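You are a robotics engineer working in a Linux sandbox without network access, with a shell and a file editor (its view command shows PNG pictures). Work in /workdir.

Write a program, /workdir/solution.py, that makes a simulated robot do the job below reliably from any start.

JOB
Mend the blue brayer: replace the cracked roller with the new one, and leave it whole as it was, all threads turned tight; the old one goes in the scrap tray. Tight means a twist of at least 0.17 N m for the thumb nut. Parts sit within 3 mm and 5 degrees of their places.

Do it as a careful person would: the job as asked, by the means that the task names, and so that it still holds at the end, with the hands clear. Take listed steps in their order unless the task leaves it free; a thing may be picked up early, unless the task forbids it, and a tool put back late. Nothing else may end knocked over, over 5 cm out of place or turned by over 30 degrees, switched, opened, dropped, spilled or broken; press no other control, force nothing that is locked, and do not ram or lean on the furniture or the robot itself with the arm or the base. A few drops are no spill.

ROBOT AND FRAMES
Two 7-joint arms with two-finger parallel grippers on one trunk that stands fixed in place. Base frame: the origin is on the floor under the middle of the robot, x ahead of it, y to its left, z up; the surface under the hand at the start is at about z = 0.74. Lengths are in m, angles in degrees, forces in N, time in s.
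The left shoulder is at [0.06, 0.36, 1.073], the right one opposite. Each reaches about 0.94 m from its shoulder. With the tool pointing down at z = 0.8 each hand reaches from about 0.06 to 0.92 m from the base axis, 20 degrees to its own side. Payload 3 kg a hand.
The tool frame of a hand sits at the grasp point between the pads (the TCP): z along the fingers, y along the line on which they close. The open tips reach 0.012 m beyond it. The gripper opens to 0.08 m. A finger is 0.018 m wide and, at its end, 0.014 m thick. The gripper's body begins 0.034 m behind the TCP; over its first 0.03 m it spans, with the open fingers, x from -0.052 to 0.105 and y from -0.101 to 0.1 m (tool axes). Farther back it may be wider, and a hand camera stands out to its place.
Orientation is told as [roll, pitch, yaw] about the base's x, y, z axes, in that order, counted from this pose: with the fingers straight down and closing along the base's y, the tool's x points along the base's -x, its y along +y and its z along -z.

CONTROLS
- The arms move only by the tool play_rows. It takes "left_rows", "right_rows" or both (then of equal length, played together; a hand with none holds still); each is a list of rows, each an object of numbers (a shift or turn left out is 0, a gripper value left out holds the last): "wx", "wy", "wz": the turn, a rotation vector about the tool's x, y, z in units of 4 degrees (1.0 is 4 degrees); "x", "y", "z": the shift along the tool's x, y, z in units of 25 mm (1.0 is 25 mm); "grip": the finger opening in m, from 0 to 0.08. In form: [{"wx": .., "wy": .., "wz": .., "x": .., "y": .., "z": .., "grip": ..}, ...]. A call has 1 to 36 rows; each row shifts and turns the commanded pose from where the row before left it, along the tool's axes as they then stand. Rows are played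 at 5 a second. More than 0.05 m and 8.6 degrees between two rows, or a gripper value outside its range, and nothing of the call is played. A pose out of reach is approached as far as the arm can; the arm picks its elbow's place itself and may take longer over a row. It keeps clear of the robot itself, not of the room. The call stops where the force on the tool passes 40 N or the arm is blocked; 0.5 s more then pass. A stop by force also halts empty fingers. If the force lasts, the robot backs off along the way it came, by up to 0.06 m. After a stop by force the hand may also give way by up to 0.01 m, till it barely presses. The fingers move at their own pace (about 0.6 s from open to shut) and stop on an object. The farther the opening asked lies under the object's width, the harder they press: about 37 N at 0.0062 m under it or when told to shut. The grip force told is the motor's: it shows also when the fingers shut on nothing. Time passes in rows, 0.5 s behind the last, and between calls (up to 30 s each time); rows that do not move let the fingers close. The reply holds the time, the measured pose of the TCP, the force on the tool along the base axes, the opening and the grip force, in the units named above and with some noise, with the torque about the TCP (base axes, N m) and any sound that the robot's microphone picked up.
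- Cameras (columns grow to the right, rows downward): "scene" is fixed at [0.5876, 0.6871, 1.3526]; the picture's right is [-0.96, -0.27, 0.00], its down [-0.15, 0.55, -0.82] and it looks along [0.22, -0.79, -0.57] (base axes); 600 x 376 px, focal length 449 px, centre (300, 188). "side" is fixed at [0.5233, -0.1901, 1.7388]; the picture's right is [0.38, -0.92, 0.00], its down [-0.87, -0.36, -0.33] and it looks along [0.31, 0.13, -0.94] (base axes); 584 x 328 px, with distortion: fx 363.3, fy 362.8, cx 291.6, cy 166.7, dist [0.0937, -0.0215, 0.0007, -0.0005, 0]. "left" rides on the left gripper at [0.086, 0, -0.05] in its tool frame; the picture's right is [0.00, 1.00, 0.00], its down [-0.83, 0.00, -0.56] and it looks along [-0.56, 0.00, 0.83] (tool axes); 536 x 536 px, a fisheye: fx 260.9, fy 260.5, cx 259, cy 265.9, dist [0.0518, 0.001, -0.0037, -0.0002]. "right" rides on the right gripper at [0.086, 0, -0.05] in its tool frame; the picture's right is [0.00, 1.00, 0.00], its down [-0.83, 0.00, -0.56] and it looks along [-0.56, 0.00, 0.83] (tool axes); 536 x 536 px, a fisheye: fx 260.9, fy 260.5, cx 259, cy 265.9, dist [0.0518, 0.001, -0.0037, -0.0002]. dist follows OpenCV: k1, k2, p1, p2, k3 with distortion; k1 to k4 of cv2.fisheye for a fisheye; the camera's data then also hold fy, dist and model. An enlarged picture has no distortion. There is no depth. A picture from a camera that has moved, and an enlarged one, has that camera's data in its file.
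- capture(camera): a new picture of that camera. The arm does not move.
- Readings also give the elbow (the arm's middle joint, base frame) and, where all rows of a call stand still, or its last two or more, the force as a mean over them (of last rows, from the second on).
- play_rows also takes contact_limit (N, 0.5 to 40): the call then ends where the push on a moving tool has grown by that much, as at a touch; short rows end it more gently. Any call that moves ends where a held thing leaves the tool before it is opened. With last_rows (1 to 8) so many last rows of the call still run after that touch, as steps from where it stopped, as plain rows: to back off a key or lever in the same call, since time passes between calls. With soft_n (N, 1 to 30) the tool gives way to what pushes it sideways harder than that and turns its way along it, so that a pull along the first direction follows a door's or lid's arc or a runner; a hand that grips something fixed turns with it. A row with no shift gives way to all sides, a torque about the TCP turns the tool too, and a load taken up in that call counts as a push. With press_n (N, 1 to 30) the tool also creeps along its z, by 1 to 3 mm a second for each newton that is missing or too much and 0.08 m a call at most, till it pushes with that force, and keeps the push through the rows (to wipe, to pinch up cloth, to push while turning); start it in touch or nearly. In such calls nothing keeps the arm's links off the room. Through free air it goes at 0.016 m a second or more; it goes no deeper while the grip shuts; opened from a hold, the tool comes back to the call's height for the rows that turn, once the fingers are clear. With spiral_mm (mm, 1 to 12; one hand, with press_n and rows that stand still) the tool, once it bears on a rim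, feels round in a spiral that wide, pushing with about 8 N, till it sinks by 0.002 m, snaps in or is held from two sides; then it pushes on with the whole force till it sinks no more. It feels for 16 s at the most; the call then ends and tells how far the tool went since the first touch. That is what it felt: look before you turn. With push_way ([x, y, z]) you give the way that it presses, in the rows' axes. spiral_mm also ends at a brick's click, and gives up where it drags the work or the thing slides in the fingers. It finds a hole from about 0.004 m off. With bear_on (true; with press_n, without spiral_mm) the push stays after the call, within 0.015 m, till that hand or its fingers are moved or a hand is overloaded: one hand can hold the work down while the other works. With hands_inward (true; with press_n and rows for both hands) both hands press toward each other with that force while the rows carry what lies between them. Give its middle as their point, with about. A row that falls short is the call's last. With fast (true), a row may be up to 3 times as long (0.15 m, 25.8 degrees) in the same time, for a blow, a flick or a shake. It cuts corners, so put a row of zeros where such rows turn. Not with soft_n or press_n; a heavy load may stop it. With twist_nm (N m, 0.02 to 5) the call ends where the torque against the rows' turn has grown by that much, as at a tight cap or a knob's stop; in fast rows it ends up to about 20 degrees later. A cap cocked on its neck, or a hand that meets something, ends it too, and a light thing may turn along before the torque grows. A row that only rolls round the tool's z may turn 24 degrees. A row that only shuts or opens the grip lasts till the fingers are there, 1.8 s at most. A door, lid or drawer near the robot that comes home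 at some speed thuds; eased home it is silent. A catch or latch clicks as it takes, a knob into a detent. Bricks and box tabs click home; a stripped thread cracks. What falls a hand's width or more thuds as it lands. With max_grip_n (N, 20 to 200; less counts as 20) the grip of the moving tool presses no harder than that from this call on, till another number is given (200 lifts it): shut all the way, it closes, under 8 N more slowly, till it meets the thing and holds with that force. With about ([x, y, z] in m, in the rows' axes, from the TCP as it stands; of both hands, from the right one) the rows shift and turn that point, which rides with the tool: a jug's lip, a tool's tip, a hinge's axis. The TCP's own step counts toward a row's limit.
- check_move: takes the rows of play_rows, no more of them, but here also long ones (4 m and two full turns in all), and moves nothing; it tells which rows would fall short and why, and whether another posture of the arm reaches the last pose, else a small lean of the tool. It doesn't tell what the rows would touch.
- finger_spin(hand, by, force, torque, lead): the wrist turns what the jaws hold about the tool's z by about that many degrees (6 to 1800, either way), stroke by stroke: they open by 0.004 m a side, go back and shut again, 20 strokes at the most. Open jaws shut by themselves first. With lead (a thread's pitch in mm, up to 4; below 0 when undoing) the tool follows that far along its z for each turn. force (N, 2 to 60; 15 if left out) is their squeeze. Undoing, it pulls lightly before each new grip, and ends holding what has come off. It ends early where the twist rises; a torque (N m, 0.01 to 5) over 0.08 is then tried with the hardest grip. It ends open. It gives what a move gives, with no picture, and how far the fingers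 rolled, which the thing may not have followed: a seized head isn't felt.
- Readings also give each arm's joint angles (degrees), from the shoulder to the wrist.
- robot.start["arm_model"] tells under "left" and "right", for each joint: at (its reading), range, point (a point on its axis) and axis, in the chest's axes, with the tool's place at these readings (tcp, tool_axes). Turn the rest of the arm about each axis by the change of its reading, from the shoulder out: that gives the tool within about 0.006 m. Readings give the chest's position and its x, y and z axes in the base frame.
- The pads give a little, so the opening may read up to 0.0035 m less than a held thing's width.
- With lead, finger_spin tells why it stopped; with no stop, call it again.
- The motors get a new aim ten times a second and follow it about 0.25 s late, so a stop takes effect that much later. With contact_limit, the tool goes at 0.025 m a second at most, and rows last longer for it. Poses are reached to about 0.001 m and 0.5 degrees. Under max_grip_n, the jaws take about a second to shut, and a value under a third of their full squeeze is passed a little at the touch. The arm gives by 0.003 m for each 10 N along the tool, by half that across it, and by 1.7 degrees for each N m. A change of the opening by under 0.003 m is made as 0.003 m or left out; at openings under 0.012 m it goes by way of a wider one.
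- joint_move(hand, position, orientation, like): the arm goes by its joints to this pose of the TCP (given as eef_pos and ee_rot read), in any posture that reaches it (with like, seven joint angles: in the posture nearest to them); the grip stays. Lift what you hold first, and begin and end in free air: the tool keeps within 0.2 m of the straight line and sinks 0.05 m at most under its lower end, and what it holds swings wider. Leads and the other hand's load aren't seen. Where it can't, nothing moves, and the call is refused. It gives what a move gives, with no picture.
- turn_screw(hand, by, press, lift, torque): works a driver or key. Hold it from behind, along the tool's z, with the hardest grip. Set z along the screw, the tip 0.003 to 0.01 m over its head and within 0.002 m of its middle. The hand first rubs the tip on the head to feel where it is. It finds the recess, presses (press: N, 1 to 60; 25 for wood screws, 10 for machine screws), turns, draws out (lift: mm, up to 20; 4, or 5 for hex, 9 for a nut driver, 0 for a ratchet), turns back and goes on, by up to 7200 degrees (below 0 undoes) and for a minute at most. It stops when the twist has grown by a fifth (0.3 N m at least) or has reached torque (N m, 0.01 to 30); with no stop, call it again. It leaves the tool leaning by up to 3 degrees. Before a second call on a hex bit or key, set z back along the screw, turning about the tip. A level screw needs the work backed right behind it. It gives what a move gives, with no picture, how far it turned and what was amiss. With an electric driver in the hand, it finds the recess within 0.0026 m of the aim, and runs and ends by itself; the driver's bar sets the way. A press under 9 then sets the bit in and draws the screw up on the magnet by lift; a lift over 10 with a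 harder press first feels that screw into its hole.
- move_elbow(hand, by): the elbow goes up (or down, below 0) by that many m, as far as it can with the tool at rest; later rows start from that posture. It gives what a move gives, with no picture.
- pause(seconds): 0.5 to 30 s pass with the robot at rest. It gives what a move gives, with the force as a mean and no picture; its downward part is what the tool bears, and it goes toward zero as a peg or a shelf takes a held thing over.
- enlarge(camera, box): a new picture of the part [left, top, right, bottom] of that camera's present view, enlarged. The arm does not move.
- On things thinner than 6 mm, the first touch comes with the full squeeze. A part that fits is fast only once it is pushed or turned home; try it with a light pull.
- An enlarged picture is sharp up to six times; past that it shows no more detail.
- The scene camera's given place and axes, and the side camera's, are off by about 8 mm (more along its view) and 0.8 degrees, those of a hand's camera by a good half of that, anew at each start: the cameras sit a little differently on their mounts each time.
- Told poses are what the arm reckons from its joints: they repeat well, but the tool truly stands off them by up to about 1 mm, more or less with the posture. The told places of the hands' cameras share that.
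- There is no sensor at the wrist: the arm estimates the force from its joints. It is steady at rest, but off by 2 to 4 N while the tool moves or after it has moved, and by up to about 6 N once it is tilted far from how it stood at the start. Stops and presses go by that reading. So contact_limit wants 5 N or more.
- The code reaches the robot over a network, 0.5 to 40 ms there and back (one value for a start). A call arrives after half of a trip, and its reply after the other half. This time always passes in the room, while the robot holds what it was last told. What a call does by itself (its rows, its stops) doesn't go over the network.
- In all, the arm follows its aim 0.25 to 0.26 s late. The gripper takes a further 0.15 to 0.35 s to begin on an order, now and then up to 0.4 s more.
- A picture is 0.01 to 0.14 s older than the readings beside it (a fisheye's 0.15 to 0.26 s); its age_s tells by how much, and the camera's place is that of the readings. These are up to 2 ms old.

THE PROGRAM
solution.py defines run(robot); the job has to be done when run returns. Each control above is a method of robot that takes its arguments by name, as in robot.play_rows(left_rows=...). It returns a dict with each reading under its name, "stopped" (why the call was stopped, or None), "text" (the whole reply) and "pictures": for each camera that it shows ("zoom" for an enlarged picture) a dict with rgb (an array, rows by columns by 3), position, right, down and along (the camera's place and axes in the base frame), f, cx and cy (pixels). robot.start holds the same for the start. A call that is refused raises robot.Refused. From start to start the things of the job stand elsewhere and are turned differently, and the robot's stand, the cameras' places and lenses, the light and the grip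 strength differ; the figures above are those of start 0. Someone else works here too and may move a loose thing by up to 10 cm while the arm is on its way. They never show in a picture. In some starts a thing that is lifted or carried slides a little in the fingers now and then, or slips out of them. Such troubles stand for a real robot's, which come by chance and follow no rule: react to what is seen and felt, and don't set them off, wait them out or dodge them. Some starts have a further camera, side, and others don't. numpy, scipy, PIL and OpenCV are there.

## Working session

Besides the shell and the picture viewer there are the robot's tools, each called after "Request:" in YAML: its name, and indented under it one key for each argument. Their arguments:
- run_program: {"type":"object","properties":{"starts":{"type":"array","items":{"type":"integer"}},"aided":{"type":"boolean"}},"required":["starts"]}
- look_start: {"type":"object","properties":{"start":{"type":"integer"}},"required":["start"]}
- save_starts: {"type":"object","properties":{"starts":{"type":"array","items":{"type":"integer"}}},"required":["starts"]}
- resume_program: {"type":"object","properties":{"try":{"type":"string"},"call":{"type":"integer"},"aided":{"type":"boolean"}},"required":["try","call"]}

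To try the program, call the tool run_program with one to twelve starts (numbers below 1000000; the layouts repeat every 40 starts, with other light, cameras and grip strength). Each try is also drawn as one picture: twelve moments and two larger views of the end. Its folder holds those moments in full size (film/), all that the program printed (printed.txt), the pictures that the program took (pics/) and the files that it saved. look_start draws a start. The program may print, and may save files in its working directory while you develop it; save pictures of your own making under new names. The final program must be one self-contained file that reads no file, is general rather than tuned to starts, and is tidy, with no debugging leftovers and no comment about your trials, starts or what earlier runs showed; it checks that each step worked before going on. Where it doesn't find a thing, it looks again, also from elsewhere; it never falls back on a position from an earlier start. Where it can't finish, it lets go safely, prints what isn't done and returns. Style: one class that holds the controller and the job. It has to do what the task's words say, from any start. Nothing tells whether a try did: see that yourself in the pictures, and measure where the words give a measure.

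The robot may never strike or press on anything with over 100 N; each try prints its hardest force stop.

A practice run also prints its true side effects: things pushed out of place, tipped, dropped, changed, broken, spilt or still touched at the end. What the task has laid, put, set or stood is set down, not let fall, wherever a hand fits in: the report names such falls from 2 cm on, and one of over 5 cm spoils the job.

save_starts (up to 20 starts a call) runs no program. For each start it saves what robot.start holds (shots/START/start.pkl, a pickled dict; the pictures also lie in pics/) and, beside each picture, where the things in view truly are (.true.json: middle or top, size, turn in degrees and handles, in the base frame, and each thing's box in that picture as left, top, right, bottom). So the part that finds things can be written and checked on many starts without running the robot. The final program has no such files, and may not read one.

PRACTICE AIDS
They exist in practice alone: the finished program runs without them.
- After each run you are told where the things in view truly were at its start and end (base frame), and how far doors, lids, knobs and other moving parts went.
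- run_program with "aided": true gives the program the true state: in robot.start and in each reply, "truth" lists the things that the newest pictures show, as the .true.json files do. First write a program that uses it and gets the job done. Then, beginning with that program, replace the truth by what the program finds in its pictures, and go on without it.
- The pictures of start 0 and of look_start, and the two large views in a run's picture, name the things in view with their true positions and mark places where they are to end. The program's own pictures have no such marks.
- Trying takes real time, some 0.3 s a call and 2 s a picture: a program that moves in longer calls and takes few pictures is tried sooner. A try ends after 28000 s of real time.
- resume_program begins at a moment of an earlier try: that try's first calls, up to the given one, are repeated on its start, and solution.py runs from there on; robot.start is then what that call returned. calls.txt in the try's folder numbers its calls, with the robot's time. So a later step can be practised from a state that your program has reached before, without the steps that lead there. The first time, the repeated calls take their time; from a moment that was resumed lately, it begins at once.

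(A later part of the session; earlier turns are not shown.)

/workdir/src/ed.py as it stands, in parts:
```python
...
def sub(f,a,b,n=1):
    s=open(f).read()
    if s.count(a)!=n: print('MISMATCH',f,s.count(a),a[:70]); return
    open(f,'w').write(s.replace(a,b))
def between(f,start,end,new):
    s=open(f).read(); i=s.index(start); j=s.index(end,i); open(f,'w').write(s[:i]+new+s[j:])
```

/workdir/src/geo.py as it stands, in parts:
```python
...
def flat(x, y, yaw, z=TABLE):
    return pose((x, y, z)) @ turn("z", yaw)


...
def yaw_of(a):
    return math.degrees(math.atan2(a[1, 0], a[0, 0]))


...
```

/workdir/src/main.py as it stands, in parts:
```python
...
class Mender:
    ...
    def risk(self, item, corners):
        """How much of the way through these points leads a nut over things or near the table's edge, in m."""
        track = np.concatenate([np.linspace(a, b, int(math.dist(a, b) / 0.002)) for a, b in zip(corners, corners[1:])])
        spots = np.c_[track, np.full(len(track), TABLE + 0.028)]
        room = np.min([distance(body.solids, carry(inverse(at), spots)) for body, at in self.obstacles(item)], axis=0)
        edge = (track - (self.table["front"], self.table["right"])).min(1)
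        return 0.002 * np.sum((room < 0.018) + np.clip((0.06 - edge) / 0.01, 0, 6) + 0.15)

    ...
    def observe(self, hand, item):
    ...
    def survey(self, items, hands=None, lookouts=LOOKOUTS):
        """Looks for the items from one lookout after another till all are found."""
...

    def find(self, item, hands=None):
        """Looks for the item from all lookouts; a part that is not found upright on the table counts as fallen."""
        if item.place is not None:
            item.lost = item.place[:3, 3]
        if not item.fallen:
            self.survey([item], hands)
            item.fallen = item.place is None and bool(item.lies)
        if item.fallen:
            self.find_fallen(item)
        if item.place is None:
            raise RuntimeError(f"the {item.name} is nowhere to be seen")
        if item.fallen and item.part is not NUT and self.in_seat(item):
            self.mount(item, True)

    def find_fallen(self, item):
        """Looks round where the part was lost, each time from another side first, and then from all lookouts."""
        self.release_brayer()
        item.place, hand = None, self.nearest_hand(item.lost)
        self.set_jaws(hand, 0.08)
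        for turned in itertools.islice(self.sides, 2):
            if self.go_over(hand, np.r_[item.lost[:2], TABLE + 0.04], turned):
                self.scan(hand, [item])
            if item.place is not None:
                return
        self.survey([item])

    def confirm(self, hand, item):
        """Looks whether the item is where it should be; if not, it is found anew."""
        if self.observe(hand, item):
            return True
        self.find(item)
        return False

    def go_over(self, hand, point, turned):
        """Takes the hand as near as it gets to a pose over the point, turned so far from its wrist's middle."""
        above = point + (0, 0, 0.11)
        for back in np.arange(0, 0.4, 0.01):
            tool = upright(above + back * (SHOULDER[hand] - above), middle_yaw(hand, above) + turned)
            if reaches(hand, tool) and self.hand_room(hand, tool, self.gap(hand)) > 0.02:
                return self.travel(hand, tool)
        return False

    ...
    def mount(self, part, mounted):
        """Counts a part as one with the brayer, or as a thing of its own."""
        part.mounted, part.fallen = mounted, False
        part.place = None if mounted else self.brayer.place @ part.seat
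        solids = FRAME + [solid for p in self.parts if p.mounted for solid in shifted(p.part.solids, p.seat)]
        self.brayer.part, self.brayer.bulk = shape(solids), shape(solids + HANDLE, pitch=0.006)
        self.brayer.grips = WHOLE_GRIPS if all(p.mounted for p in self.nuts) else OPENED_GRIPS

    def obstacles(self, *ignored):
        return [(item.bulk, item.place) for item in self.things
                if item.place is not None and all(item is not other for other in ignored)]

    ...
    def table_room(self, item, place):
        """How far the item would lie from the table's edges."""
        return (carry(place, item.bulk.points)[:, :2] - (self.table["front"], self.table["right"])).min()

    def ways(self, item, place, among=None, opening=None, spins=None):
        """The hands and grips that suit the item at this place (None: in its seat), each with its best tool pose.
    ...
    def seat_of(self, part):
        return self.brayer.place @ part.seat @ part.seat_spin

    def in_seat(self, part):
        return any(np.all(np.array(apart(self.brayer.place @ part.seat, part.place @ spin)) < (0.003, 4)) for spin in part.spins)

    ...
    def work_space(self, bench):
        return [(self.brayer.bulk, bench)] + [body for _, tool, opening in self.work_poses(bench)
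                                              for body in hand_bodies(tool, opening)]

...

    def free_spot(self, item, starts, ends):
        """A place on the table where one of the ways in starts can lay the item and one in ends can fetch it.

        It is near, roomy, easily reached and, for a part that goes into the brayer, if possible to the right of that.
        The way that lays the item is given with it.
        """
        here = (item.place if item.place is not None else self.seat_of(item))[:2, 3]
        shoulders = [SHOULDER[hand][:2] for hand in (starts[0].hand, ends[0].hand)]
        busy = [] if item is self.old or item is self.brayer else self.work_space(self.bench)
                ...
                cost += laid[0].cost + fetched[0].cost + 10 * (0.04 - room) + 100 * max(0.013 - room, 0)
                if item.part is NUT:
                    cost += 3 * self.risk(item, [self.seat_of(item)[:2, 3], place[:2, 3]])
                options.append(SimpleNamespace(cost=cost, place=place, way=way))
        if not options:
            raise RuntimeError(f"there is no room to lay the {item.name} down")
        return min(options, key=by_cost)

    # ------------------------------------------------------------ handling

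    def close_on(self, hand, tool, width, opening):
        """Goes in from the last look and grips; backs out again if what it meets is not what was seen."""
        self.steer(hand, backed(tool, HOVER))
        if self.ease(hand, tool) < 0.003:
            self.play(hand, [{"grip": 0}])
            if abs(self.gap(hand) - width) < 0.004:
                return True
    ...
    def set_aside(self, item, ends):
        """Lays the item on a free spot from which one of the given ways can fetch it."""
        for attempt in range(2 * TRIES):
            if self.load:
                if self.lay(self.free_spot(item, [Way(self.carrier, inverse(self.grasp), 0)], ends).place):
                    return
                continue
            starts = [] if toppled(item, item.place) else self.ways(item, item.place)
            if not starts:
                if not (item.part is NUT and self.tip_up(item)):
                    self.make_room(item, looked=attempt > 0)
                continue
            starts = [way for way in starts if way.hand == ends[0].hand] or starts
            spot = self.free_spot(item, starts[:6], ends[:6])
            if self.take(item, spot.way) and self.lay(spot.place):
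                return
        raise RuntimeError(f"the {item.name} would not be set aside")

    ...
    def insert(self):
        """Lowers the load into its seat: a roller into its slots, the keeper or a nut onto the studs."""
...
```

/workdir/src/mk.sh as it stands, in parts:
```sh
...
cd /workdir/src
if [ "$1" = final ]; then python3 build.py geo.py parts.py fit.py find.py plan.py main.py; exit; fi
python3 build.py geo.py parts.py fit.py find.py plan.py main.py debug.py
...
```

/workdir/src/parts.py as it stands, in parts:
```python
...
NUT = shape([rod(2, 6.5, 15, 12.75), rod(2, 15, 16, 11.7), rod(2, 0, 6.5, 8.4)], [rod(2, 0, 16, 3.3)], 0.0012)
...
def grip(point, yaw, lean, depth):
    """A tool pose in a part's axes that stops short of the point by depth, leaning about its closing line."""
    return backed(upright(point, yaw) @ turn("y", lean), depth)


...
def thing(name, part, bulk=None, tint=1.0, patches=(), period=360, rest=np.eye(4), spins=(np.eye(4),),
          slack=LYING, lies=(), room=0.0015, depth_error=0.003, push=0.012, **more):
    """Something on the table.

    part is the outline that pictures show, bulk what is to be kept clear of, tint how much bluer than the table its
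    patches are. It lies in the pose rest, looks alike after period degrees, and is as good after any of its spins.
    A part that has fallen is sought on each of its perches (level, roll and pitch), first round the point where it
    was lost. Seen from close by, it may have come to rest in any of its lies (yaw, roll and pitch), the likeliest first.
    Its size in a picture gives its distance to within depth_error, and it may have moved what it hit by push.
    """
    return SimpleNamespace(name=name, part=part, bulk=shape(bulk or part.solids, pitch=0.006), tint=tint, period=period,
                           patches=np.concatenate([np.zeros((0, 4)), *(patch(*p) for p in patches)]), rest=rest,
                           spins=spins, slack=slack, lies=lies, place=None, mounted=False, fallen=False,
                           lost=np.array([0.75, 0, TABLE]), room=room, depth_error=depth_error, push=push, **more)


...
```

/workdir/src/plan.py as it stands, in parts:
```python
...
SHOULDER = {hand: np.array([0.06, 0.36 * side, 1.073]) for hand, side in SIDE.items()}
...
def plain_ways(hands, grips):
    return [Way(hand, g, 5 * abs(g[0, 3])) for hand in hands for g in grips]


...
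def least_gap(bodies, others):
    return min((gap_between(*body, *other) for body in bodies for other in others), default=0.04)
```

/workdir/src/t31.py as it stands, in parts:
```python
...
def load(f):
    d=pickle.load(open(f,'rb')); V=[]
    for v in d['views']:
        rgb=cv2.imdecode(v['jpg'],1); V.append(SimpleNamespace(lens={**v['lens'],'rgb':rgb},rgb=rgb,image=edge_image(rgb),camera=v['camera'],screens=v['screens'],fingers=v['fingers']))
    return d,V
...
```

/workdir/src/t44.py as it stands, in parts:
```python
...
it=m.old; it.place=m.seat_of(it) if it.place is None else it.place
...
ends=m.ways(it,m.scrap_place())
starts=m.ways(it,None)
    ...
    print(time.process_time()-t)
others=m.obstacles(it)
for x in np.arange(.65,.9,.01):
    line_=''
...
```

```bash
cd /workdir/src; cut -c1-260 m.txt | sed 's/| t.*//; s/r:nea([^)]*)//; s/r:far([^)]*)//; s/r:kee([^)]*)//' | tr -s ' '
```

```text
== 0 B(78,-12,-17) N(94,-28,-37) 62 OK DRAG[-04 0. 45. ] r:new(73,-47,0) r:bra(72,-13,-5) r:cra(67,05,89) l:cra(81,20,2) r:bra(78,-12,-17) 
== 1 B(66,10,-29) N(69,-12,13) 52 OK r:bra(63,08,9) l:cra(71,35,3) r:bra(66,10,-29) 
== 2 B(63,-17,-5) N(82,-10,105) 52 OK r:new(77,-24,29) r:bra(63,-18,-9) r:cra(59,00,89) l:cra(71,15,3) 
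== 3 B(76,-06,-53) N(81,-37,105) 62 OK r:bra(71,-06,5) r:cra(67,15,89) l:cra(81,20,-177) r:bra(76,-06,-53) 
== 4 B(71,-15,4) N(75,-28,-21) 52 OK r:bra(64,-17,-10) r:cra(59,00,89) l:cra(71,15,3) r:bra(71,-15,4) 
== 5 B(73,-00,-23) N(69,-17,162) 57 OK r:new(62,-18,89) r:bra(68,-01,9) r:cra(62,20,90) l:cra(76,25,2) r:bra(73,-00,-22) 
== 6 B(62,-15,1) N(78,-20,-131) 52 OK l:bra(62,-15,-5) r:cra(63,07,0) l:cra(71,20,2) 
== 7 B(78,-05,9) N(86,-26,60) 57 OK r:new(74,-42,-29) r:bra(73,-09,0) r:cra(64,02,89) l:cra(76,25,3) r:bra(78,-05,9) 
== 8 B(77,02,46) N(77,-23,119) 52 OK l:bra(70,-07,-4) r:cra(61,04,60) l:cra(71,25,3) l:bra(77,02,46) 
== 9 B(71,-15,-59) N(79,-39,0) 57 OK r:bra(68,-18,-5) r:cra(62,00,89) l:cra(76,15,3) r:bra(71,-15,-59) 
== 10 B(69,-09,48) N(71,-28,15) 52 OK r:bra(61,-11,4) r:cra(69,00,-60) l:cra(71,15,3) r:bra(69,-09,48) 
== 11 B(69,-11,40) N(84,09,-111) 52 OK ROLL[-03 01 0. ] l:new(57,-20,-89) r:bra(70,-12,0) r:cra(59,-02,89) l:cra(71,25,3) r:bra(69,-11,41) 
== 12 B(71,-09,-19) N(83,-22,-4) 57 OK r:bra(66,-09,5) r:cra(62,13,90) l:cra(76,20,3) r:bra(71,-09,-19) 
== 13 B(72,01,-27) N(71,-30,98) 52 OK ROLL[03 0. 0. ] r:new(73,-42,0) r:bra(72,-07,5) r:cra(59,-02,90) l:cra(71,25,3) r:bra(72,01,-26) 
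== 14 B(75,-01,-7) N(57,-08,89) 52 OK r:bra(71,-04,0) r:cra(61,07,89) l:cra(71,30,3) r:bra(75,-01,-7) 
== 15 B(74,-03,0) N(77,-17,-161) 52 OK r:bra(63,-03,9) r:cra(69,06,59) l:cra(71,25,3) r:bra(74,-03,0) 
== 16 B(75,05,-64) N(76,-11,0) 57 OK l:bra(65,05,4) l:cra(76,30,3) l:bra(75,05,-63) 
== 17 B(69,-01,-15) N(64,-16,-38) 57 OK r:bra(67,02,10) r:cra(74,10,150) l:cra(76,25,3) r:bra(69,-01,-15) 
== 18 B(70,-19,6) N(88,-07,52) 62 OK ROLL[-02 02 0. ] r:new(73,-47,0) r:bra(70,-14,0) r:cra(67,09,90) l:cra(81,20,2) r:bra(70,-19,6) 
== 19 B(64,-00,-34) N(80,-24,-33) 52 OK r:bra(63,00,10) l:cra(71,30,2) r:bra(64,-00,-33) 
== 20 B(78,-13,31) N(90,-33,160) 62 OK r:new(73,-39,59) r:bra(72,-13,0) r:cra(67,09,89) l:cra(81,20,2) r:bra(78,-13,31) 
== 21 B(79,11,42) N(77,-06,161) 62 OK r:new(73,-32,0) l:bra(70,-02,0) r:cra(67,18,89) l:cra(81,35,3) l:bra(79,11,42) 
== 22 B(74,-01,31) N(65,-21,-89) 57 OK r:bra(67,02,10) r:cra(72,-10,59) l:cra(76,25,2) r:bra(74,-01,31) 
== 23 B(64,-14,-34) N(87,-15,92) 52 OK ROLL[-03 -0. 0. ] r:new(75,-47,0) r:bra(64,-14,-15) r:cra(59,01,89) l:cra(71,20,3) r:bra(64,-14,-34) 
== 24 B(66,-16,-29) N(60,-29,-8) 52 OK r:bra(60,-09,5) r:cra(71,00,0) l:cra(71,15,3) r:bra(66,-16,-29) 
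== 25 B(73,-10,-22) N(58,-27,-74) 52 OK r:new(59,-48,-90) r:bra(65,-17,-15) r:cra(59,-02,89) l:cra(71,15,3) r:bra(73,-10,-21) 
== 26 B(73,-18,19) N(86,-21,-91) 57 OK r:new(68,-52,149) r:bra(67,-18,-4) r:cra(62,00,89) l:cra(76,15,3) r:bra(73,-18,18) 
== 27 B(70,-02,-38) N(62,-18,15) 52 OK r:bra(71,-07,0) r:cra(61,02,59) l:cra(71,25,3) r:bra(70,-02,-38) 
== 28 B(76,01,5) N(78,-13,3) 57 OK l:bra(67,-03,-4) r:cra(62,15,89) l:cra(76,30,3) l:bra(76,01,4) 
== 29 B(69,-02,1) N(82,09,-96) 57 OK l:new(62,-18,-90) l:bra(68,-02,9) r:cra(62,18,89) l:cra(76,25,3) l:bra(69,-02,0) 
== 30 B(73,-10,-21) N(74,-23,179) 57 OK r:bra(65,-12,0) r:cra(62,11,90) l:cra(76,20,3) r:bra(73,-10,-21) 
== 31 B(75,-23,10) N(76,-34,1) 52 OK r:bra(67,-19,-9) r:cra(59,-06,89) l:cra(71,15,3) r:bra(75,-23,11) 
== 32 B(66,-08,-13) N(77,-27,-9) 52 OK r:cra(59,06,89) l:cra(71,25,3) 
== 33 B(73,-10,25) N(80,-31,123) 57 OK r:bra(72,-10,-9) r:cra(64,04,89) l:cra(76,25,3) r:bra(73,-10,25) 
== 34 B(66,-00,10) N(64,-35,71) 52 OK ROLL[-02 01 0. ] r:new(63,-46,0) l:bra(63,-01,9) l:cra(71,25,2) l:bra(66,-00,11) 
== 35 B(76,-03,42) N(68,-19,171) 57 OK r:new(74,-21,29) r:bra(67,-02,9) r:cra(74,07,-30) l:cra(76,20,3) r:bra(76,-03,42) 
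== 36 B(77,-05,37) N(68,-21,-9) 57 OK r:bra(67,-02,9) r:cra(74,07,150) l:cra(76,20,3) r:bra(77,-05,37) 
== 37 B(69,07,-9) N(81,-14,63) 57 OK ROLL[ 02 -01 0. ] r:new(74,-28,0) r:bra(66,04,4) l:cra(76,35,2) r:bra(69,07,-10) 
== 38 B(67,02,-40) N(72,-20,78) 52 OK r:bra(62,03,10) l:cra(71,25,3) r:new(75,-42,59) r:bra(67,02,-39) 
== 39 B(75,05,-9) N(80,-33,48) 57 OK l:bra(68,01,10) r:cra(62,21,90) l:cra(76,30,3) l:bra(75,05,-8) 
```

```bash
cd /workdir/src; sed -i 's/^others=m.obstacles(it)/others=m.obstacles(it); starts=plain_ways(["right"],it.grips)/; s/np.arange(.65,.9,.01)/np.arange(.65,.9,.02)/; s/^for s_,e_ in .*/for s_,e_ in ():/' t44.py; OMP_NUM_THREADS=1 python3 t44.py | tail -13
```

```text
0.65                                               
0.67 #########                                  #  
0.69 LLLL######                                #R  
0.71 LL##########                                  
0.73  LL#########                                  
0.75  .LL#######LLLLLLL...                         
0.77  .LLLL#####LLLLLLLLLLL                        
0.79  .LLLLLLLLL#############LL                    
0.81  .LLLLLLLLLLLL###########LLL.....             
0.83 ..LLLLLLLLLLLLL############LL...R             
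0.85 ..LLLLLLLLLLLLLLLL##########RRRRRRRR          
0.87 .LLLLLLLLLLLLLLLLLLLLLL####RRRRRRRRR          
0.89 .LLLLLLLLLLLLLLLLLLLLLLLLLRRRRR...            
```

```bash
cd /workdir/src; cat > e13.py <<'E'
from ed import *
f='main.py'
between(f,'    def free_spot(self, item, starts, ends):','    # ------------------------------------------------------------ handling','''    def spots(self, item, starts, ends):
        """Places on the table where one of the ways in starts can lay the item and one in ends can fetch it.

        The cheapest is near, roomy, easily reached and, for a part that goes into the brayer, to the right of that.
        The way that lays the item is given with each.
        """
        here = (item.place if item.place is not None else self.seat_of(item))[:2, 3]
        shoulders = [SHOULDER[hand][:2] for hand in (starts[0].hand, ends[0].hand)]
        busy = [] if item is self.old or item is self.brayer else self.work_space(self.bench)
        cells = [(0.3 * math.dist(here, (x, y)) + sum(2 * max(math.dist(s, (x, y)) - 0.7, 0) for s in shoulders)
                  + (5 if busy and ends[0].hand == "right" and y > self.bench[1, 3] - 0.05 else 0), x, y)
                 for x in np.arange(self.table["front"] + 0.03, 0.9, 0.02)
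                 for y in np.arange(self.table["right"] + 0.03, 0.25, 0.02)]
        others, options = self.obstacles(item), []
        for (cost, x, y), yaw in itertools.product(sorted(cells), range(0, min(item.period, 180), 30)):
            if options and (cost > min(options, key=by_cost).cost - 0.1 or len(options) > 50):
                break
            place = flat(x, y, yaw) @ item.rest
            body = [(item.bulk, place)]
            room = min(self.table_room(item, place) - 0.005, least_gap(body, others), least_gap(body, busy))
            laid = self.ways(item, place, starts) if room > 0.007 else []
            fetched = self.ways(item, place, ends) if laid else []
            if fetched:
                way = next(way for way in starts if way.hand == laid[0].hand and way.grip is laid[0].grip)
                cost += laid[0].cost + fetched[0].cost + 10 * (0.04 - room) + 100 * max(0.013 - room, 0)
                if item.part is NUT:
                    cost += 3 * self.risk(item, [self.seat_of(item)[:2, 3], place[:2, 3]])
                options.append(SimpleNamespace(cost=cost, place=place, way=way))
        return options

    def free_spot(self, item, starts, ends):
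        """The best of the spots; failing those, one where the hand can change its grip."""
        for laying, fetching in ((starts[:6], ends[:6]), (starts, ends), (starts, plain_ways([starts[0].hand], item.grips))):
            options = self.spots(item, laying, fetching)
            if options:
                return min(options, key=by_cost)
        raise RuntimeError(f"there is no room to lay the {item.name} down")

''')
sub(f,'spot = self.free_spot(item, starts[:6], ends[:6])','spot = self.free_spot(item, starts, ends)')
between(f,'    def find(self, item, hands=None):','    def find_fallen','''    def find(self, item, hands=None):
        """Looks for the item from all lookouts; a part that is not found upright on the bare table counts as fallen."""
        if item.place is not None:
            item.lost = item.place[:3, 3]
        if item.fallen:
            self.find_fallen(item)
        else:
            self.survey([item], hands)
            if item.lies and (item.place is None or least_gap([(item.bulk, item.place)], self.obstacles(item)) < -item.push):
                item.fallen = True
                return self.find(item)
        if item.place is None:
            raise RuntimeError(f"the {item.name} is nowhere to be seen")
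        if item.fallen and item.part is not NUT and self.in_seat(item):
            self.mount(item, True)

''')
between(f,'    def confirm(self, hand, item):','    def go_over','''    def confirm(self, hand, item):
        """Looks whether the item is where it should be. If not, it is found anew; the second time, as if it had fallen."""
        if self.observe(hand, item):
            item.missed = False
            return True
        item.fallen, item.missed = item.fallen or item.missed and bool(item.lies), True
        self.find(item)
        return False

''')
sub('parts.py','place=None, mounted=False, fallen=False,','place=None, mounted=False, fallen=False, missed=False,')
E
cat ed.py; python3 e13.py; sed -i 's/^for s_,e_ in ():/for s_,e_ in ((starts,ends),):/; /^others=m.obstacles/,$d' t44.py; OMP_NUM_THREADS=1 python3 t44.py | tail -2; cat mk.sh; cd ../runs; grep -n "STEP" 037_start427/log.txt | cut -c1-50; grep -n "near thumb\|far thumb" 037_start427/log.txt | tail -n +20 | head -40 | cut -c1-200
```

```text
import sys
def sub(f,a,b,n=1):
    s=open(f).read()
    if s.count(a)!=n: print('MISMATCH',f,s.count(a),a[:70]); return
    open(f,'w').write(s.replace(a,b))
def between(f,start,end,new):
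    s=open(f).read(); i=s.index(start); j=s.index(end,i); open(f,'w').write(s[:i]+new+s[j:])
[ 854.  -415.   761.9][ 0.  0. 90.] 1.279886015375596 right
20.614287976
#!/bin/bash
# mk.sh [UPTO] [state.pkl]  -> debug build ; mk.sh final -> final build
cd /workdir/src
if [ "$1" = final ]; then python3 build.py geo.py parts.py fit.py find.py plan.py main.py; exit; fi
python3 build.py geo.py parts.py fit.py find.py plan.py main.py debug.py
echo "UPTO=${1:-None}" >> ../solution.py
if [ -n "$2" ]; then echo "RESUME='$(base64 -w0 $2)'" >> ../solution.py; python3 -c "
import pickle;print('resume at call',pickle.load(open('$2','rb'))[1]['n'])"; fi
python3 -c "import sys;sys.path.insert(0,'/workdir');import solution"
1:   0    0.0 =========== STEP 0 cpu 1 [6.7, 4.9, 
17:  49   78.8 =========== STEP 1 cpu 20 [2.5, 13.
34:  81  120.3 =========== STEP 2 cpu 24 [5.6, 60.
58: 157  269.1 =========== STEP 3 cpu 28 [6.7, 60.
98: 258  470.4 =========== STEP 4 cpu 48 [-4.4, 12
138: 333  585.2 =========== STEP 5 cpu 77 [-9.5, 1
183: 404  691.3 =========== STEP 6 cpu 98 [10.4, 3
189: 413  705.6 =========== STEP 7 cpu 99 [0.3, 63
210: 443  753.2 =========== STEP 8 cpu 108 [-15.9,
233: 487  808.3 =========== STEP 9 cpu 111 [-1.3, 
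432: 832 1416.0 =========== STEP 10 cpu 258 [-15.6
509:    pickle.dump((i,s.state()),open('state%02d.
73: 217  400.7  nut_rise far thumb nut -> 0.0065 gaps 0.0276 0.0317 F [0.6, 0.3, 0.0]
75: 221  404.3  lift_off far thumb nut -> True gaps 0.0276 0.0237 F [-0.1, -0.5, -1.2]
76: 221  404.3 set_aside far thumb nut [Way(right,)]
80: 226  412.5    find far thumb nut
81: 236  430.6     lie far thumb nut 1 share 0.73 (array([783., -90., 788.]), 'tilt 0') err[-0.4  0.4 -0.6] yaw -0.1/7.0 tilt 0
83: 238  437.5     spot right far thumb nut True [782.6 -89.6 780.4][-0.3  0.1 -0.1] err[-0.4  0.4 -0.6] yaw -0.1/7.0 tilt 0 cpu 6.3 [0.65]
86: 238  437.5  take far thumb nut Way(right,[782.7 -89.5 801.9][179.9  -0.3 -90.1])
87: 242  443.1   lie far thumb nut 1 share 0.71 (array([783., -89., 788.]), 'tilt 0') err[-0.1  0.7 -0.8] yaw 0.6/7.0 tilt 0
93: 250  463.0   match far thumb nut 1 True share [0.73] step [ 0.7  0.   1.1  0.1 -0.2  0. ] err[ 0.6 -0.9 -0.1] yaw -60.1/-143.0 tilt 1
96: 258  470.4   match far thumb nut 1 True share [0.77] step [-0.4 -0.  -0.   0.   0.  -0. ] err[ 0.6 -1.  -0. ] yaw -0.0/-143.0 tilt 0
234: 487  808.3 bring near thumb nut
235: 487  808.3  take near thumb nut Way(right,[ 695.  -405.4  761.5][-180.   -0. -180.])
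236: 491  813.8   match near thumb nut 1 True share [0.69] step [ 0.3  0.1 -0.  -0.   0.   0. ] err[ 0.2 -0.3 -0. ] yaw 0.0/-104.0 tilt 0
244: 501  828.1    find near thumb nut
245: 511  842.7     lie near thumb nut 1 share 0.71 (array([ 688., -265.,  753.]), 'tilt 1') err[ 0.8 -0.6 -0.5] yaw 0.3/-68.0 tilt 0
246: 513  848.4     lie near thumb nut 1 share 0.63 (array([ 805., -214.,  748.]), 'tilt 2') err[0.3 0.5 0.2] yaw 1.5/-140.0 tilt 0
247: 515  854.1     lie near thumb nut 1 share 0.70 (array([ 806., -213.,  748.]), 'tilt 0') err[ 1.3  0.8 -0.1] yaw -2.3/-140.0 tilt 0
249: 517  859.0     spot right near thumb nut True [ 687.9 -264.6  745.5][ 0.2 -0.7  0.3] err[ 0.8 -0.6 -0.5] yaw 0.3/-68.0 tilt 0 cpu 13.6 [0.71]
253: 517  859.0  set_aside near thumb nut [Way(right,)]
254: 517  859.0   take near thumb nut Way(right,[ 687.7 -264.7  767. ][ 179.8    0.7 -179.7])
255: 521  866.0    lie near thumb nut 1 share 0.67 (array([ 688., -265.,  754.]), 'tilt 0') err[ 0.5 -0.7 -0.2] yaw 0.2/-68.0 tilt 0
263: 530  881.5     find near thumb nut
264: 536  890.5      lie near thumb nut 1 share 0.69 (array([ 685., -244.,  754.]), 'tilt 1') err[-0.6 -0.3 -0.2] yaw -1.1/-72.0 tilt 0
265: 538  896.5      lie near thumb nut 1 share 0.72 (array([ 805., -214.,  748.]), 'tilt 1') err[0.2 0.4 0.1] yaw 2.0/-140.0 tilt 0
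267: 540  902.0      spot right near thumb nut True [ 805.3 -213.7  740.1][-0.6 -0.5  2. ] err[0.2 0.4 0.1] yaw 2.0/-140.0 tilt 0 cpu 9.8 [0.7]
270: 540  902.0   take near thumb nut Way(right,[ 805.1 -213.5  761.6][-179.3   -0.3 -118. ])
271: 544  910.2    lie near thumb nut 1 share 0.75 (array([ 806., -214.,  748.]), 'tilt 0') err[ 0.6  0.3 -0. ] yaw 2.9/-140.0 tilt 0
279: 554  927.0     find near thumb nut
280: 560  933.4      lie near thumb nut 1 share 0.81 (array([ 729., -196.,  748.]), 'tilt 0') err[-0.2  0.1 -0.4] yaw 0.0/-144.0 tilt 0
281: 562  939.5      lie near thumb nut 1 share 0.69 (array([ 686., -244.,  754.]), 'tilt 1') err[-0.3  0.  -0.3] yaw -2.8/-72.0 tilt 0
282: 564  945.4      match far thumb nut 1 False share [0.04, 0.04] step [ 0.  0.  0.  0.  0. -0.] err[25.6 11.  -0. ] yaw -0.0/-144.0 tilt 0
284: 566  946.6      spot right near thumb nut True [ 728.8 -195.9  739.6][0.3 0.1 0. ] err[-0.2  0.1 -0.4] yaw 0.0/-144.0 tilt 0 cpu 10.6 [0.71]
287: 566  946.6   take near thumb nut Way(right,[ 728.8 -196.   761.1][ 179.7    0.1 -150. ])
288: 570  953.0    lie near thumb nut 1 share 0.74 (array([ 729., -196.,  748.]), 'tilt 0') err[ 0.4 -0.4 -0.1] yaw 0.6/-144.0 tilt 0
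289: 572  959.4    match far thumb nut 1 False share [0.02, 0.03] step [ 0.  0.  0.  0.  0. -0.] err[25.6 11.  -0. ] yaw -0.0/-144.0 tilt 0
296: 585  972.3    match near thumb nut 1 True share [0.68] step [ 0.2  0.2  0.2  0.3 -0.3  0. ] err[ 1.4  0.4 -0.2] yaw 30.0/-144.0 tilt 1
299: 593  979.8    match near thumb nut 1 True share [0.74] step [-0.3 -0.6 -0.  -0.   0.   0. ] err[ 0.7 -0.6 -0. ] yaw 0.0/-144.0 tilt 0
305: 602  996.0  take near thumb nut Way(right,[ 594.7 -125.6  761.5][-180.   -0. -150.])
306: 605 1000.1   match near thumb nut 1 True share [0.74] step [-0.2  0.2 -0.  -0.   0.  -0. ] err[ 0.4 -0.4 -0. ] yaw 0.0/-144.0 tilt 0
313: 616 1013.6   match near thumb nut 1 True share [0.71] step [ 0.4 -0.3 -0.2 -0.1  0.1 -0. ] err[ 0.6  0.3 -0.5] yaw 84.9/-89.0 tilt 0
```

```bash
cd /workdir/src; ./mk.sh 7 ../runs/037_start421/state05.pkl; head -3 ../runs/037_start421/calls.txt; sed -n 309,313p ../runs/037_start421/calls.txt | cut -c1-120
```

```text
resume at call 311
1 2.5 s play_rows
2 4.6 s play_rows
3 5.6 s pause
309 561.3 s play_rows
310 562.5 s play_rows
311 563.8 s play_rows
312 573.8 s play_rows
```

Request:
resume_program:
  try: "037_start421"
  call: 311
  aided: true

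```text
start 421: the program ran to its end; ended at 716 s after 84 calls; force stops 0; side effects: br frame is still touched; picture: runs/038_start421/film.png
truly, at the start (base frame, m): brayer frame middle [0.765, 0.14, 0.766], turned 42.0 degrees; new roller middle [0.765, -0.06, 0.762], turned 161.0 degrees; keeper plate middle [0.808, 0.092, 0.786], turned 42.0 degrees; thumb nut middle [0.755, 0.076, 0.789], turned 42.0 degrees; thumb nut middle [0.83, 0.142, 0.789], turned 42.0 degrees; cracked roller middle [0.821, 0.078, 0.77], turned 42.0 degrees; scrap top [0.81, 0.35, 0.744], turned -87.0 degrees; roller cradle middle [0.81, -0.19, 0.758], turned 0.0 degrees
truly, at the end (base frame, m): brayer frame middle [0.705, 0.013, 0.766], turned 0.0 degrees; new roller middle [0.755, -0.335, 0.762], turned -180.0 degrees; keeper plate middle [0.735, -0.437, 0.75], turned 0.0 degrees; thumb nut middle [0.714, -0.215, 0.748], turned -104.0 degrees; thumb nut middle [0.673, -0.255, 0.748], turned 13.0 degrees; cracked roller middle [0.813, 0.357, 0.766], turned 3.0 degrees; scrap top [0.81, 0.35, 0.744], turned -87.0 degrees; scrap tray middle [0.81, 0.35, 0.755], turned -87.0 degrees; roller cradle middle [0.81, -0.19, 0.758], turned 0.0 degrees; leaflet middle [1.09, 0.066, 0.873], turned -106.0 degrees
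done
```

```bash
cd /workdir/src; ./mk.sh None ../runs/037_start427/state10.pkl
```

```text
resume at call 832
```

Request:
resume_program:
  try: "037_start427"
  call: 832
  aided: true

```text
start 427: the program ran to its end; ended at 1717 s after 170 calls; force stops 0; side effects: none; picture: runs/039_start427/film.png
truly, at the start (base frame, m): brayer frame middle [0.721, 0.016, 0.766], turned -38.0 degrees; new roller middle [0.622, -0.179, 0.762], turned 15.0 degrees; keeper plate middle [0.682, -0.035, 0.786], turned -38.0 degrees; thumb nut middle [0.656, 0.014, 0.789], turned -38.0 degrees; thumb nut middle [0.735, -0.048, 0.789], turned -38.0 degrees; cracked roller middle [0.67, -0.05, 0.77], turned -38.0 degrees; scrap top [0.71, 0.25, 0.744], turned -87.0 degrees; scrap tray middle [0.71, 0.25, 0.755], turned -87.0 degrees; roller cradle middle [0.71, -0.29, 0.758], turned 0.0 degrees
truly, at the end (base frame, m): brayer frame middle [0.722, 0.017, 0.766], turned -38.0 degrees; new roller middle [0.67, -0.05, 0.77], turned -38.0 degrees; keeper plate middle [0.682, -0.034, 0.786], turned -38.0 degrees; thumb nut middle [0.735, -0.047, 0.789], turned -36.0 degrees; thumb nut middle [0.656, 0.014, 0.789], turned -127.0 degrees; cracked roller middle [0.71, 0.249, 0.766], turned -177.0 degrees; scrap top [0.71, 0.25, 0.744], turned -87.0 degrees; roller cradle middle [0.71, -0.29, 0.758], turned 0.0 degrees; scrap tray middle [0.71, 0.25, 0.755], turned -87.0 degrees
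done
```

```bash
cd /workdir/src; for f in geo parts fit find plan main; do cp $f.py old/${f}_039.py; done; awk 'length>125 {print FILENAME":"FNR": "length": "$0}' geo.py parts.py fit.py find.py plan.py main.py | cut -c1-200; python3 - <<'E'
import pickle,numpy as np,sys
sys.path.insert(0,'.')
from geo import *
L=pickle.load(open('layouts.pkl','rb'))
for n in sorted(L)[:40]:
    T=L[n]; t=T['tray'][:2,3]
    f=lambda k:'%5.2f %5.2f %4d'%(*(T[k][:2,3]-t),yaw_of(T[k])) if k in T else '-'
    print(n,np.round(t,2),'| B',f('brayer'),'| N',f('new'),'%.3f'%T['new'][2,3],'| C',f('cradle'),'| Bo',f('board'))
E
```

```text
parts.py:85: 128:                  spins=[turn("x", roll) @ turn("z", yaw) for roll in (0, -6, 6, -12, 12, -19, 19, -27, 27) for yaw in (0, 180)],
parts.py:86: 136:                  grips=[grip((x, 0, 0), 0, lean, 0.006) for lean in (0, -15, 15, -24, 30, 40) for x in (0, -0.02, 0.02, -0.036, 0.036)],
parts.py:96: 127: ON_ROLLER = [grip((0, 0, ROLLER_RADIUS + abs(lean) / 6500), 0, lean, 0.012) for lean in (0, -22, 22, 35)]     # tips on its top
parts.py:105: 131:                  perches=[(0, 0, 0), (0.022, 0, 0), (0.045, 0, 0), (0.008, -35, 0), (0.031, 33, 0), (0.02, 0, 18), (0.02, 0, -18)],
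plan.py:110: 129:     tools = [upright((*head[:2], top), yaw) @ turn("y", lean) for yaw in range(0, 360, 10) for lean in (-24, -12, 0, 15, 30, 48)]
plan.py:120: 127:     return raised(place, -TABLE - min(lowest([(item.bulk, place)]), lowest(hand_bodies(place @ grasp, item.opening)) - 0.0035))
main.py:265: 136:         where = np.all((GROUND[..., :2] > (self.table["front"], self.table["right"] - 0.1)) & (GROUND[..., :2] < (1.08, 0.55)), axis=-1)
main.py:285: 130:         known += [(NUT.solids, self.seat_of(other) if other.mounted else other.place) for other in self.nuts if other is not item]
main.py:290: 134:         return [(min(len(blob), 30) / 30, pose(eye + (blob.mean(0) - eye) * (1 - (level + 0.008) / (eye[2] - TABLE)) - (0, 0, 0.008)))
main.py:488: 133:                         cost = choice.cost + 60 * max(0.012 - room, 0) + self.hidden_share(way.hand, stops[1], item, place, *ignored)
main.py:498: 129:         return any(np.all(np.array(apart(self.brayer.place @ part.seat, part.place @ spin)) < (0.003, 4)) for spin in part.spins)
main.py:523: 132:                 and all(reaches(hand, tool, 0.006 + spare) for hand, tool, _ in poses) and reaches("left", bench @ HOLD_LOOK, spare)
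main.py:696: 127:                     plans.append(SimpleNamespace(cost=cost + 60 * max(0.008 - room, 0), way=way, opening=opening, shift=shift))
main.py:731: 128:         grips = [(grasp, 8 * max(0.9 - righted(item, grasp)[2, 2], 0) + 0.003 / bite) for grasp, bite in head_grips(item.place)]
0 [0.81 0.2 ] | B -0.03 -0.32  -17 | N  0.13 -0.48  -37 0.762 | C  0.00 -0.54    0 | Bo  0.21 -0.17   -3
1 [0.71 0.35] | B -0.05 -0.25  -29 | N -0.02 -0.47   13 0.770 | C -0.01 -0.51   13 | Bo  0.16 -0.26   -4
2 [0.71 0.15] | B -0.08 -0.32   -5 | N  0.11 -0.25  105 0.762 | C  0.00 -0.54    0 | Bo  0.20 -0.13   -8
3 [0.81 0.2 ] | B -0.05 -0.26  -53 | N  0.00 -0.57  105 0.768 | C  0.01 -0.59 -178 | Bo  0.18 -0.34  -13
4 [0.71 0.15] | B -0.00 -0.30    4 | N  0.04 -0.43  -21 0.762 | C  0.01 -0.54   15 | Bo  0.15 -0.21   -3
5 [0.76 0.25] | B -0.03 -0.25  -23 | N -0.07 -0.42  162 0.762 | C  0.00 -0.54    0 | Bo  0.18 -0.23  -15
6 [0.71 0.2 ] | B -0.09 -0.35    1 | N  0.07 -0.41 -131 0.762 | C  0.00 -0.54    0 | Bo  0.18 -0.24   -5
7 [0.76 0.25] | B  0.02 -0.30    9 | N  0.10 -0.51   60 0.767 | C  0.06 -0.57  153 | Bo  0.23 -0.31    9
8 [0.71 0.25] | B  0.06 -0.23   46 | N  0.06 -0.48  119 0.765 | C  0.05 -0.57  -12 | Bo  0.21 -0.39   12
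9 [0.76 0.15] | B -0.05 -0.30  -59 | N  0.03 -0.54    0 0.770 | C  0.03 -0.58 -179 | Bo  0.19 -0.39   -7
10 [0.71 0.15] | B -0.02 -0.24   48 | N  0.00 -0.43   15 0.762 | C  0.00 -0.54    0 | Bo  0.20 -0.39   12
11 [0.71 0.25] | B -0.02 -0.36   40 | N  0.13 -0.16 -111 0.762 | C  0.00 -0.54    0 | Bo  0.22 -0.18   -5
12 [0.76 0.2 ] | B -0.05 -0.29  -19 | N  0.07 -0.42   -4 0.762 | C  0.00 -0.54    0 | Bo  0.14 -0.14   -1
13 [0.71 0.25] | B  0.01 -0.24  -27 | N -0.00 -0.55   98 0.768 | C  0.02 -0.53    4 | Bo  0.22 -0.14  -19
14 [0.71 0.3 ] | B  0.04 -0.31   -7 | N -0.14 -0.38   89 0.762 | C  0.00 -0.54    0 | Bo  0.22 -0.21   -9
15 [0.71 0.25] | B  0.03 -0.28    0 | N  0.06 -0.42 -161 0.762 | C  0.00 -0.54    0 | Bo  0.22 -0.39   18
16 [0.76 0.3 ] | B -0.01 -0.25  -64 | N  0.00 -0.41    0 0.771 | C  0.00 -0.45  179 | Bo  0.22 -0.23   -2
17 [0.76 0.25] | B -0.07 -0.26  -15 | N -0.12 -0.41  -38 0.762 | C  0.00 -0.54    0 | Bo  0.14 -0.39    1
18 [0.81 0.2 ] | B -0.11 -0.39    6 | N  0.07 -0.27   52 0.762 | C  0.00 -0.54    0 | Bo  0.17 -0.34   -6
19 [0.71 0.3 ] | B -0.07 -0.30  -34 | N  0.09 -0.54  -33 0.770 | C  0.07 -0.58  -33 | Bo  0.23 -0.17   -1
20 [0.81 0.2 ] | B -0.03 -0.33   31 | N  0.09 -0.53  160 0.770 | C  0.07 -0.57  159 | Bo  0.19 -0.27    0
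21 [0.81 0.35] | B -0.02 -0.24   42 | N -0.05 -0.41  161 0.762 | C  0.00 -0.54    0 | Bo  0.18 -0.24  -15
22 [0.76 0.25] | B -0.02 -0.26   31 | N -0.11 -0.46  -89 0.762 | C  0.00 -0.54    0 | Bo  0.22 -0.29    9
23 [0.71 0.2 ] | B -0.07 -0.34  -34 | N  0.16 -0.35   92 0.762 | C  0.00 -0.54    0 | Bo  0.23 -0.24   -4
24 [0.71 0.15] | B -0.05 -0.31  -29 | N -0.11 -0.44   -8 0.762 | C  0.00 -0.54    0 | Bo  0.19 -0.31    7
25 [0.71 0.15] | B  0.02 -0.25  -22 | N -0.13 -0.42  -74 0.762 | C  0.00 -0.54    0 | Bo  0.18 -0.34    0
26 [0.76 0.15] | B -0.03 -0.33   19 | N  0.10 -0.36  -91 0.762 | C  0.00 -0.54    0 | Bo  0.22 -0.33   17
27 [0.71 0.25] | B -0.01 -0.27  -38 | N -0.09 -0.43   15 0.762 | C  0.00 -0.54    0 | Bo  0.22 -0.15  -16
28 [0.76 0.3 ] | B -0.00 -0.29    5 | N  0.02 -0.43    3 0.762 | C  0.00 -0.54    0 | Bo  0.18 -0.35   13
29 [0.76 0.25] | B -0.07 -0.27    1 | N  0.06 -0.16  -96 0.762 | C  0.00 -0.54    0 | Bo  0.18 -0.23   -1
30 [0.76 0.2 ] | B -0.03 -0.30  -21 | N -0.02 -0.43  179 0.762 | C  0.00 -0.54    0 | Bo  0.18 -0.41    1
31 [0.71 0.15] | B  0.04 -0.38   10 | N  0.05 -0.49    1 0.771 | C  0.05 -0.53    1 | Bo  0.20 -0.24    5
32 [0.71 0.25] | B -0.05 -0.33  -13 | N  0.06 -0.52   -9 0.770 | C  0.06 -0.56   -9 | Bo  0.22 -0.19  -17
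33 [0.76 0.25] | B -0.03 -0.35   25 | N  0.04 -0.56  123 0.768 | C  0.04 -0.55    7 | Bo  0.21 -0.37  -14
34 [0.71 0.25] | B -0.05 -0.25   10 | N -0.07 -0.60   71 0.767 | C -0.08 -0.57  165 | Bo  0.15 -0.24   -2
35 [0.76 0.2 ] | B  0.00 -0.23   42 | N -0.08 -0.39  171 0.762 | C  0.00 -0.54    0 | Bo  0.21 -0.21    7
36 [0.76 0.2 ] | B  0.01 -0.25   37 | N -0.08 -0.41   -9 0.762 | C  0.00 -0.54    0 | Bo  0.18 -0.30    0
37 [0.76 0.35] | B -0.07 -0.28   -9 | N  0.05 -0.49   63 0.768 | C  0.07 -0.52  154 | Bo  0.21 -0.13  -17
38 [0.71 0.25] | B -0.04 -0.23  -40 | N  0.01 -0.45   78 0.768 | C  0.01 -0.43  146 | Bo  0.23 -0.26  -16
39 [0.76 0.3 ] | B -0.01 -0.25   -9 | N  0.04 -0.63   48 0.769 | C  0.03 -0.58    7 | Bo  0.20 -0.25  -21
```

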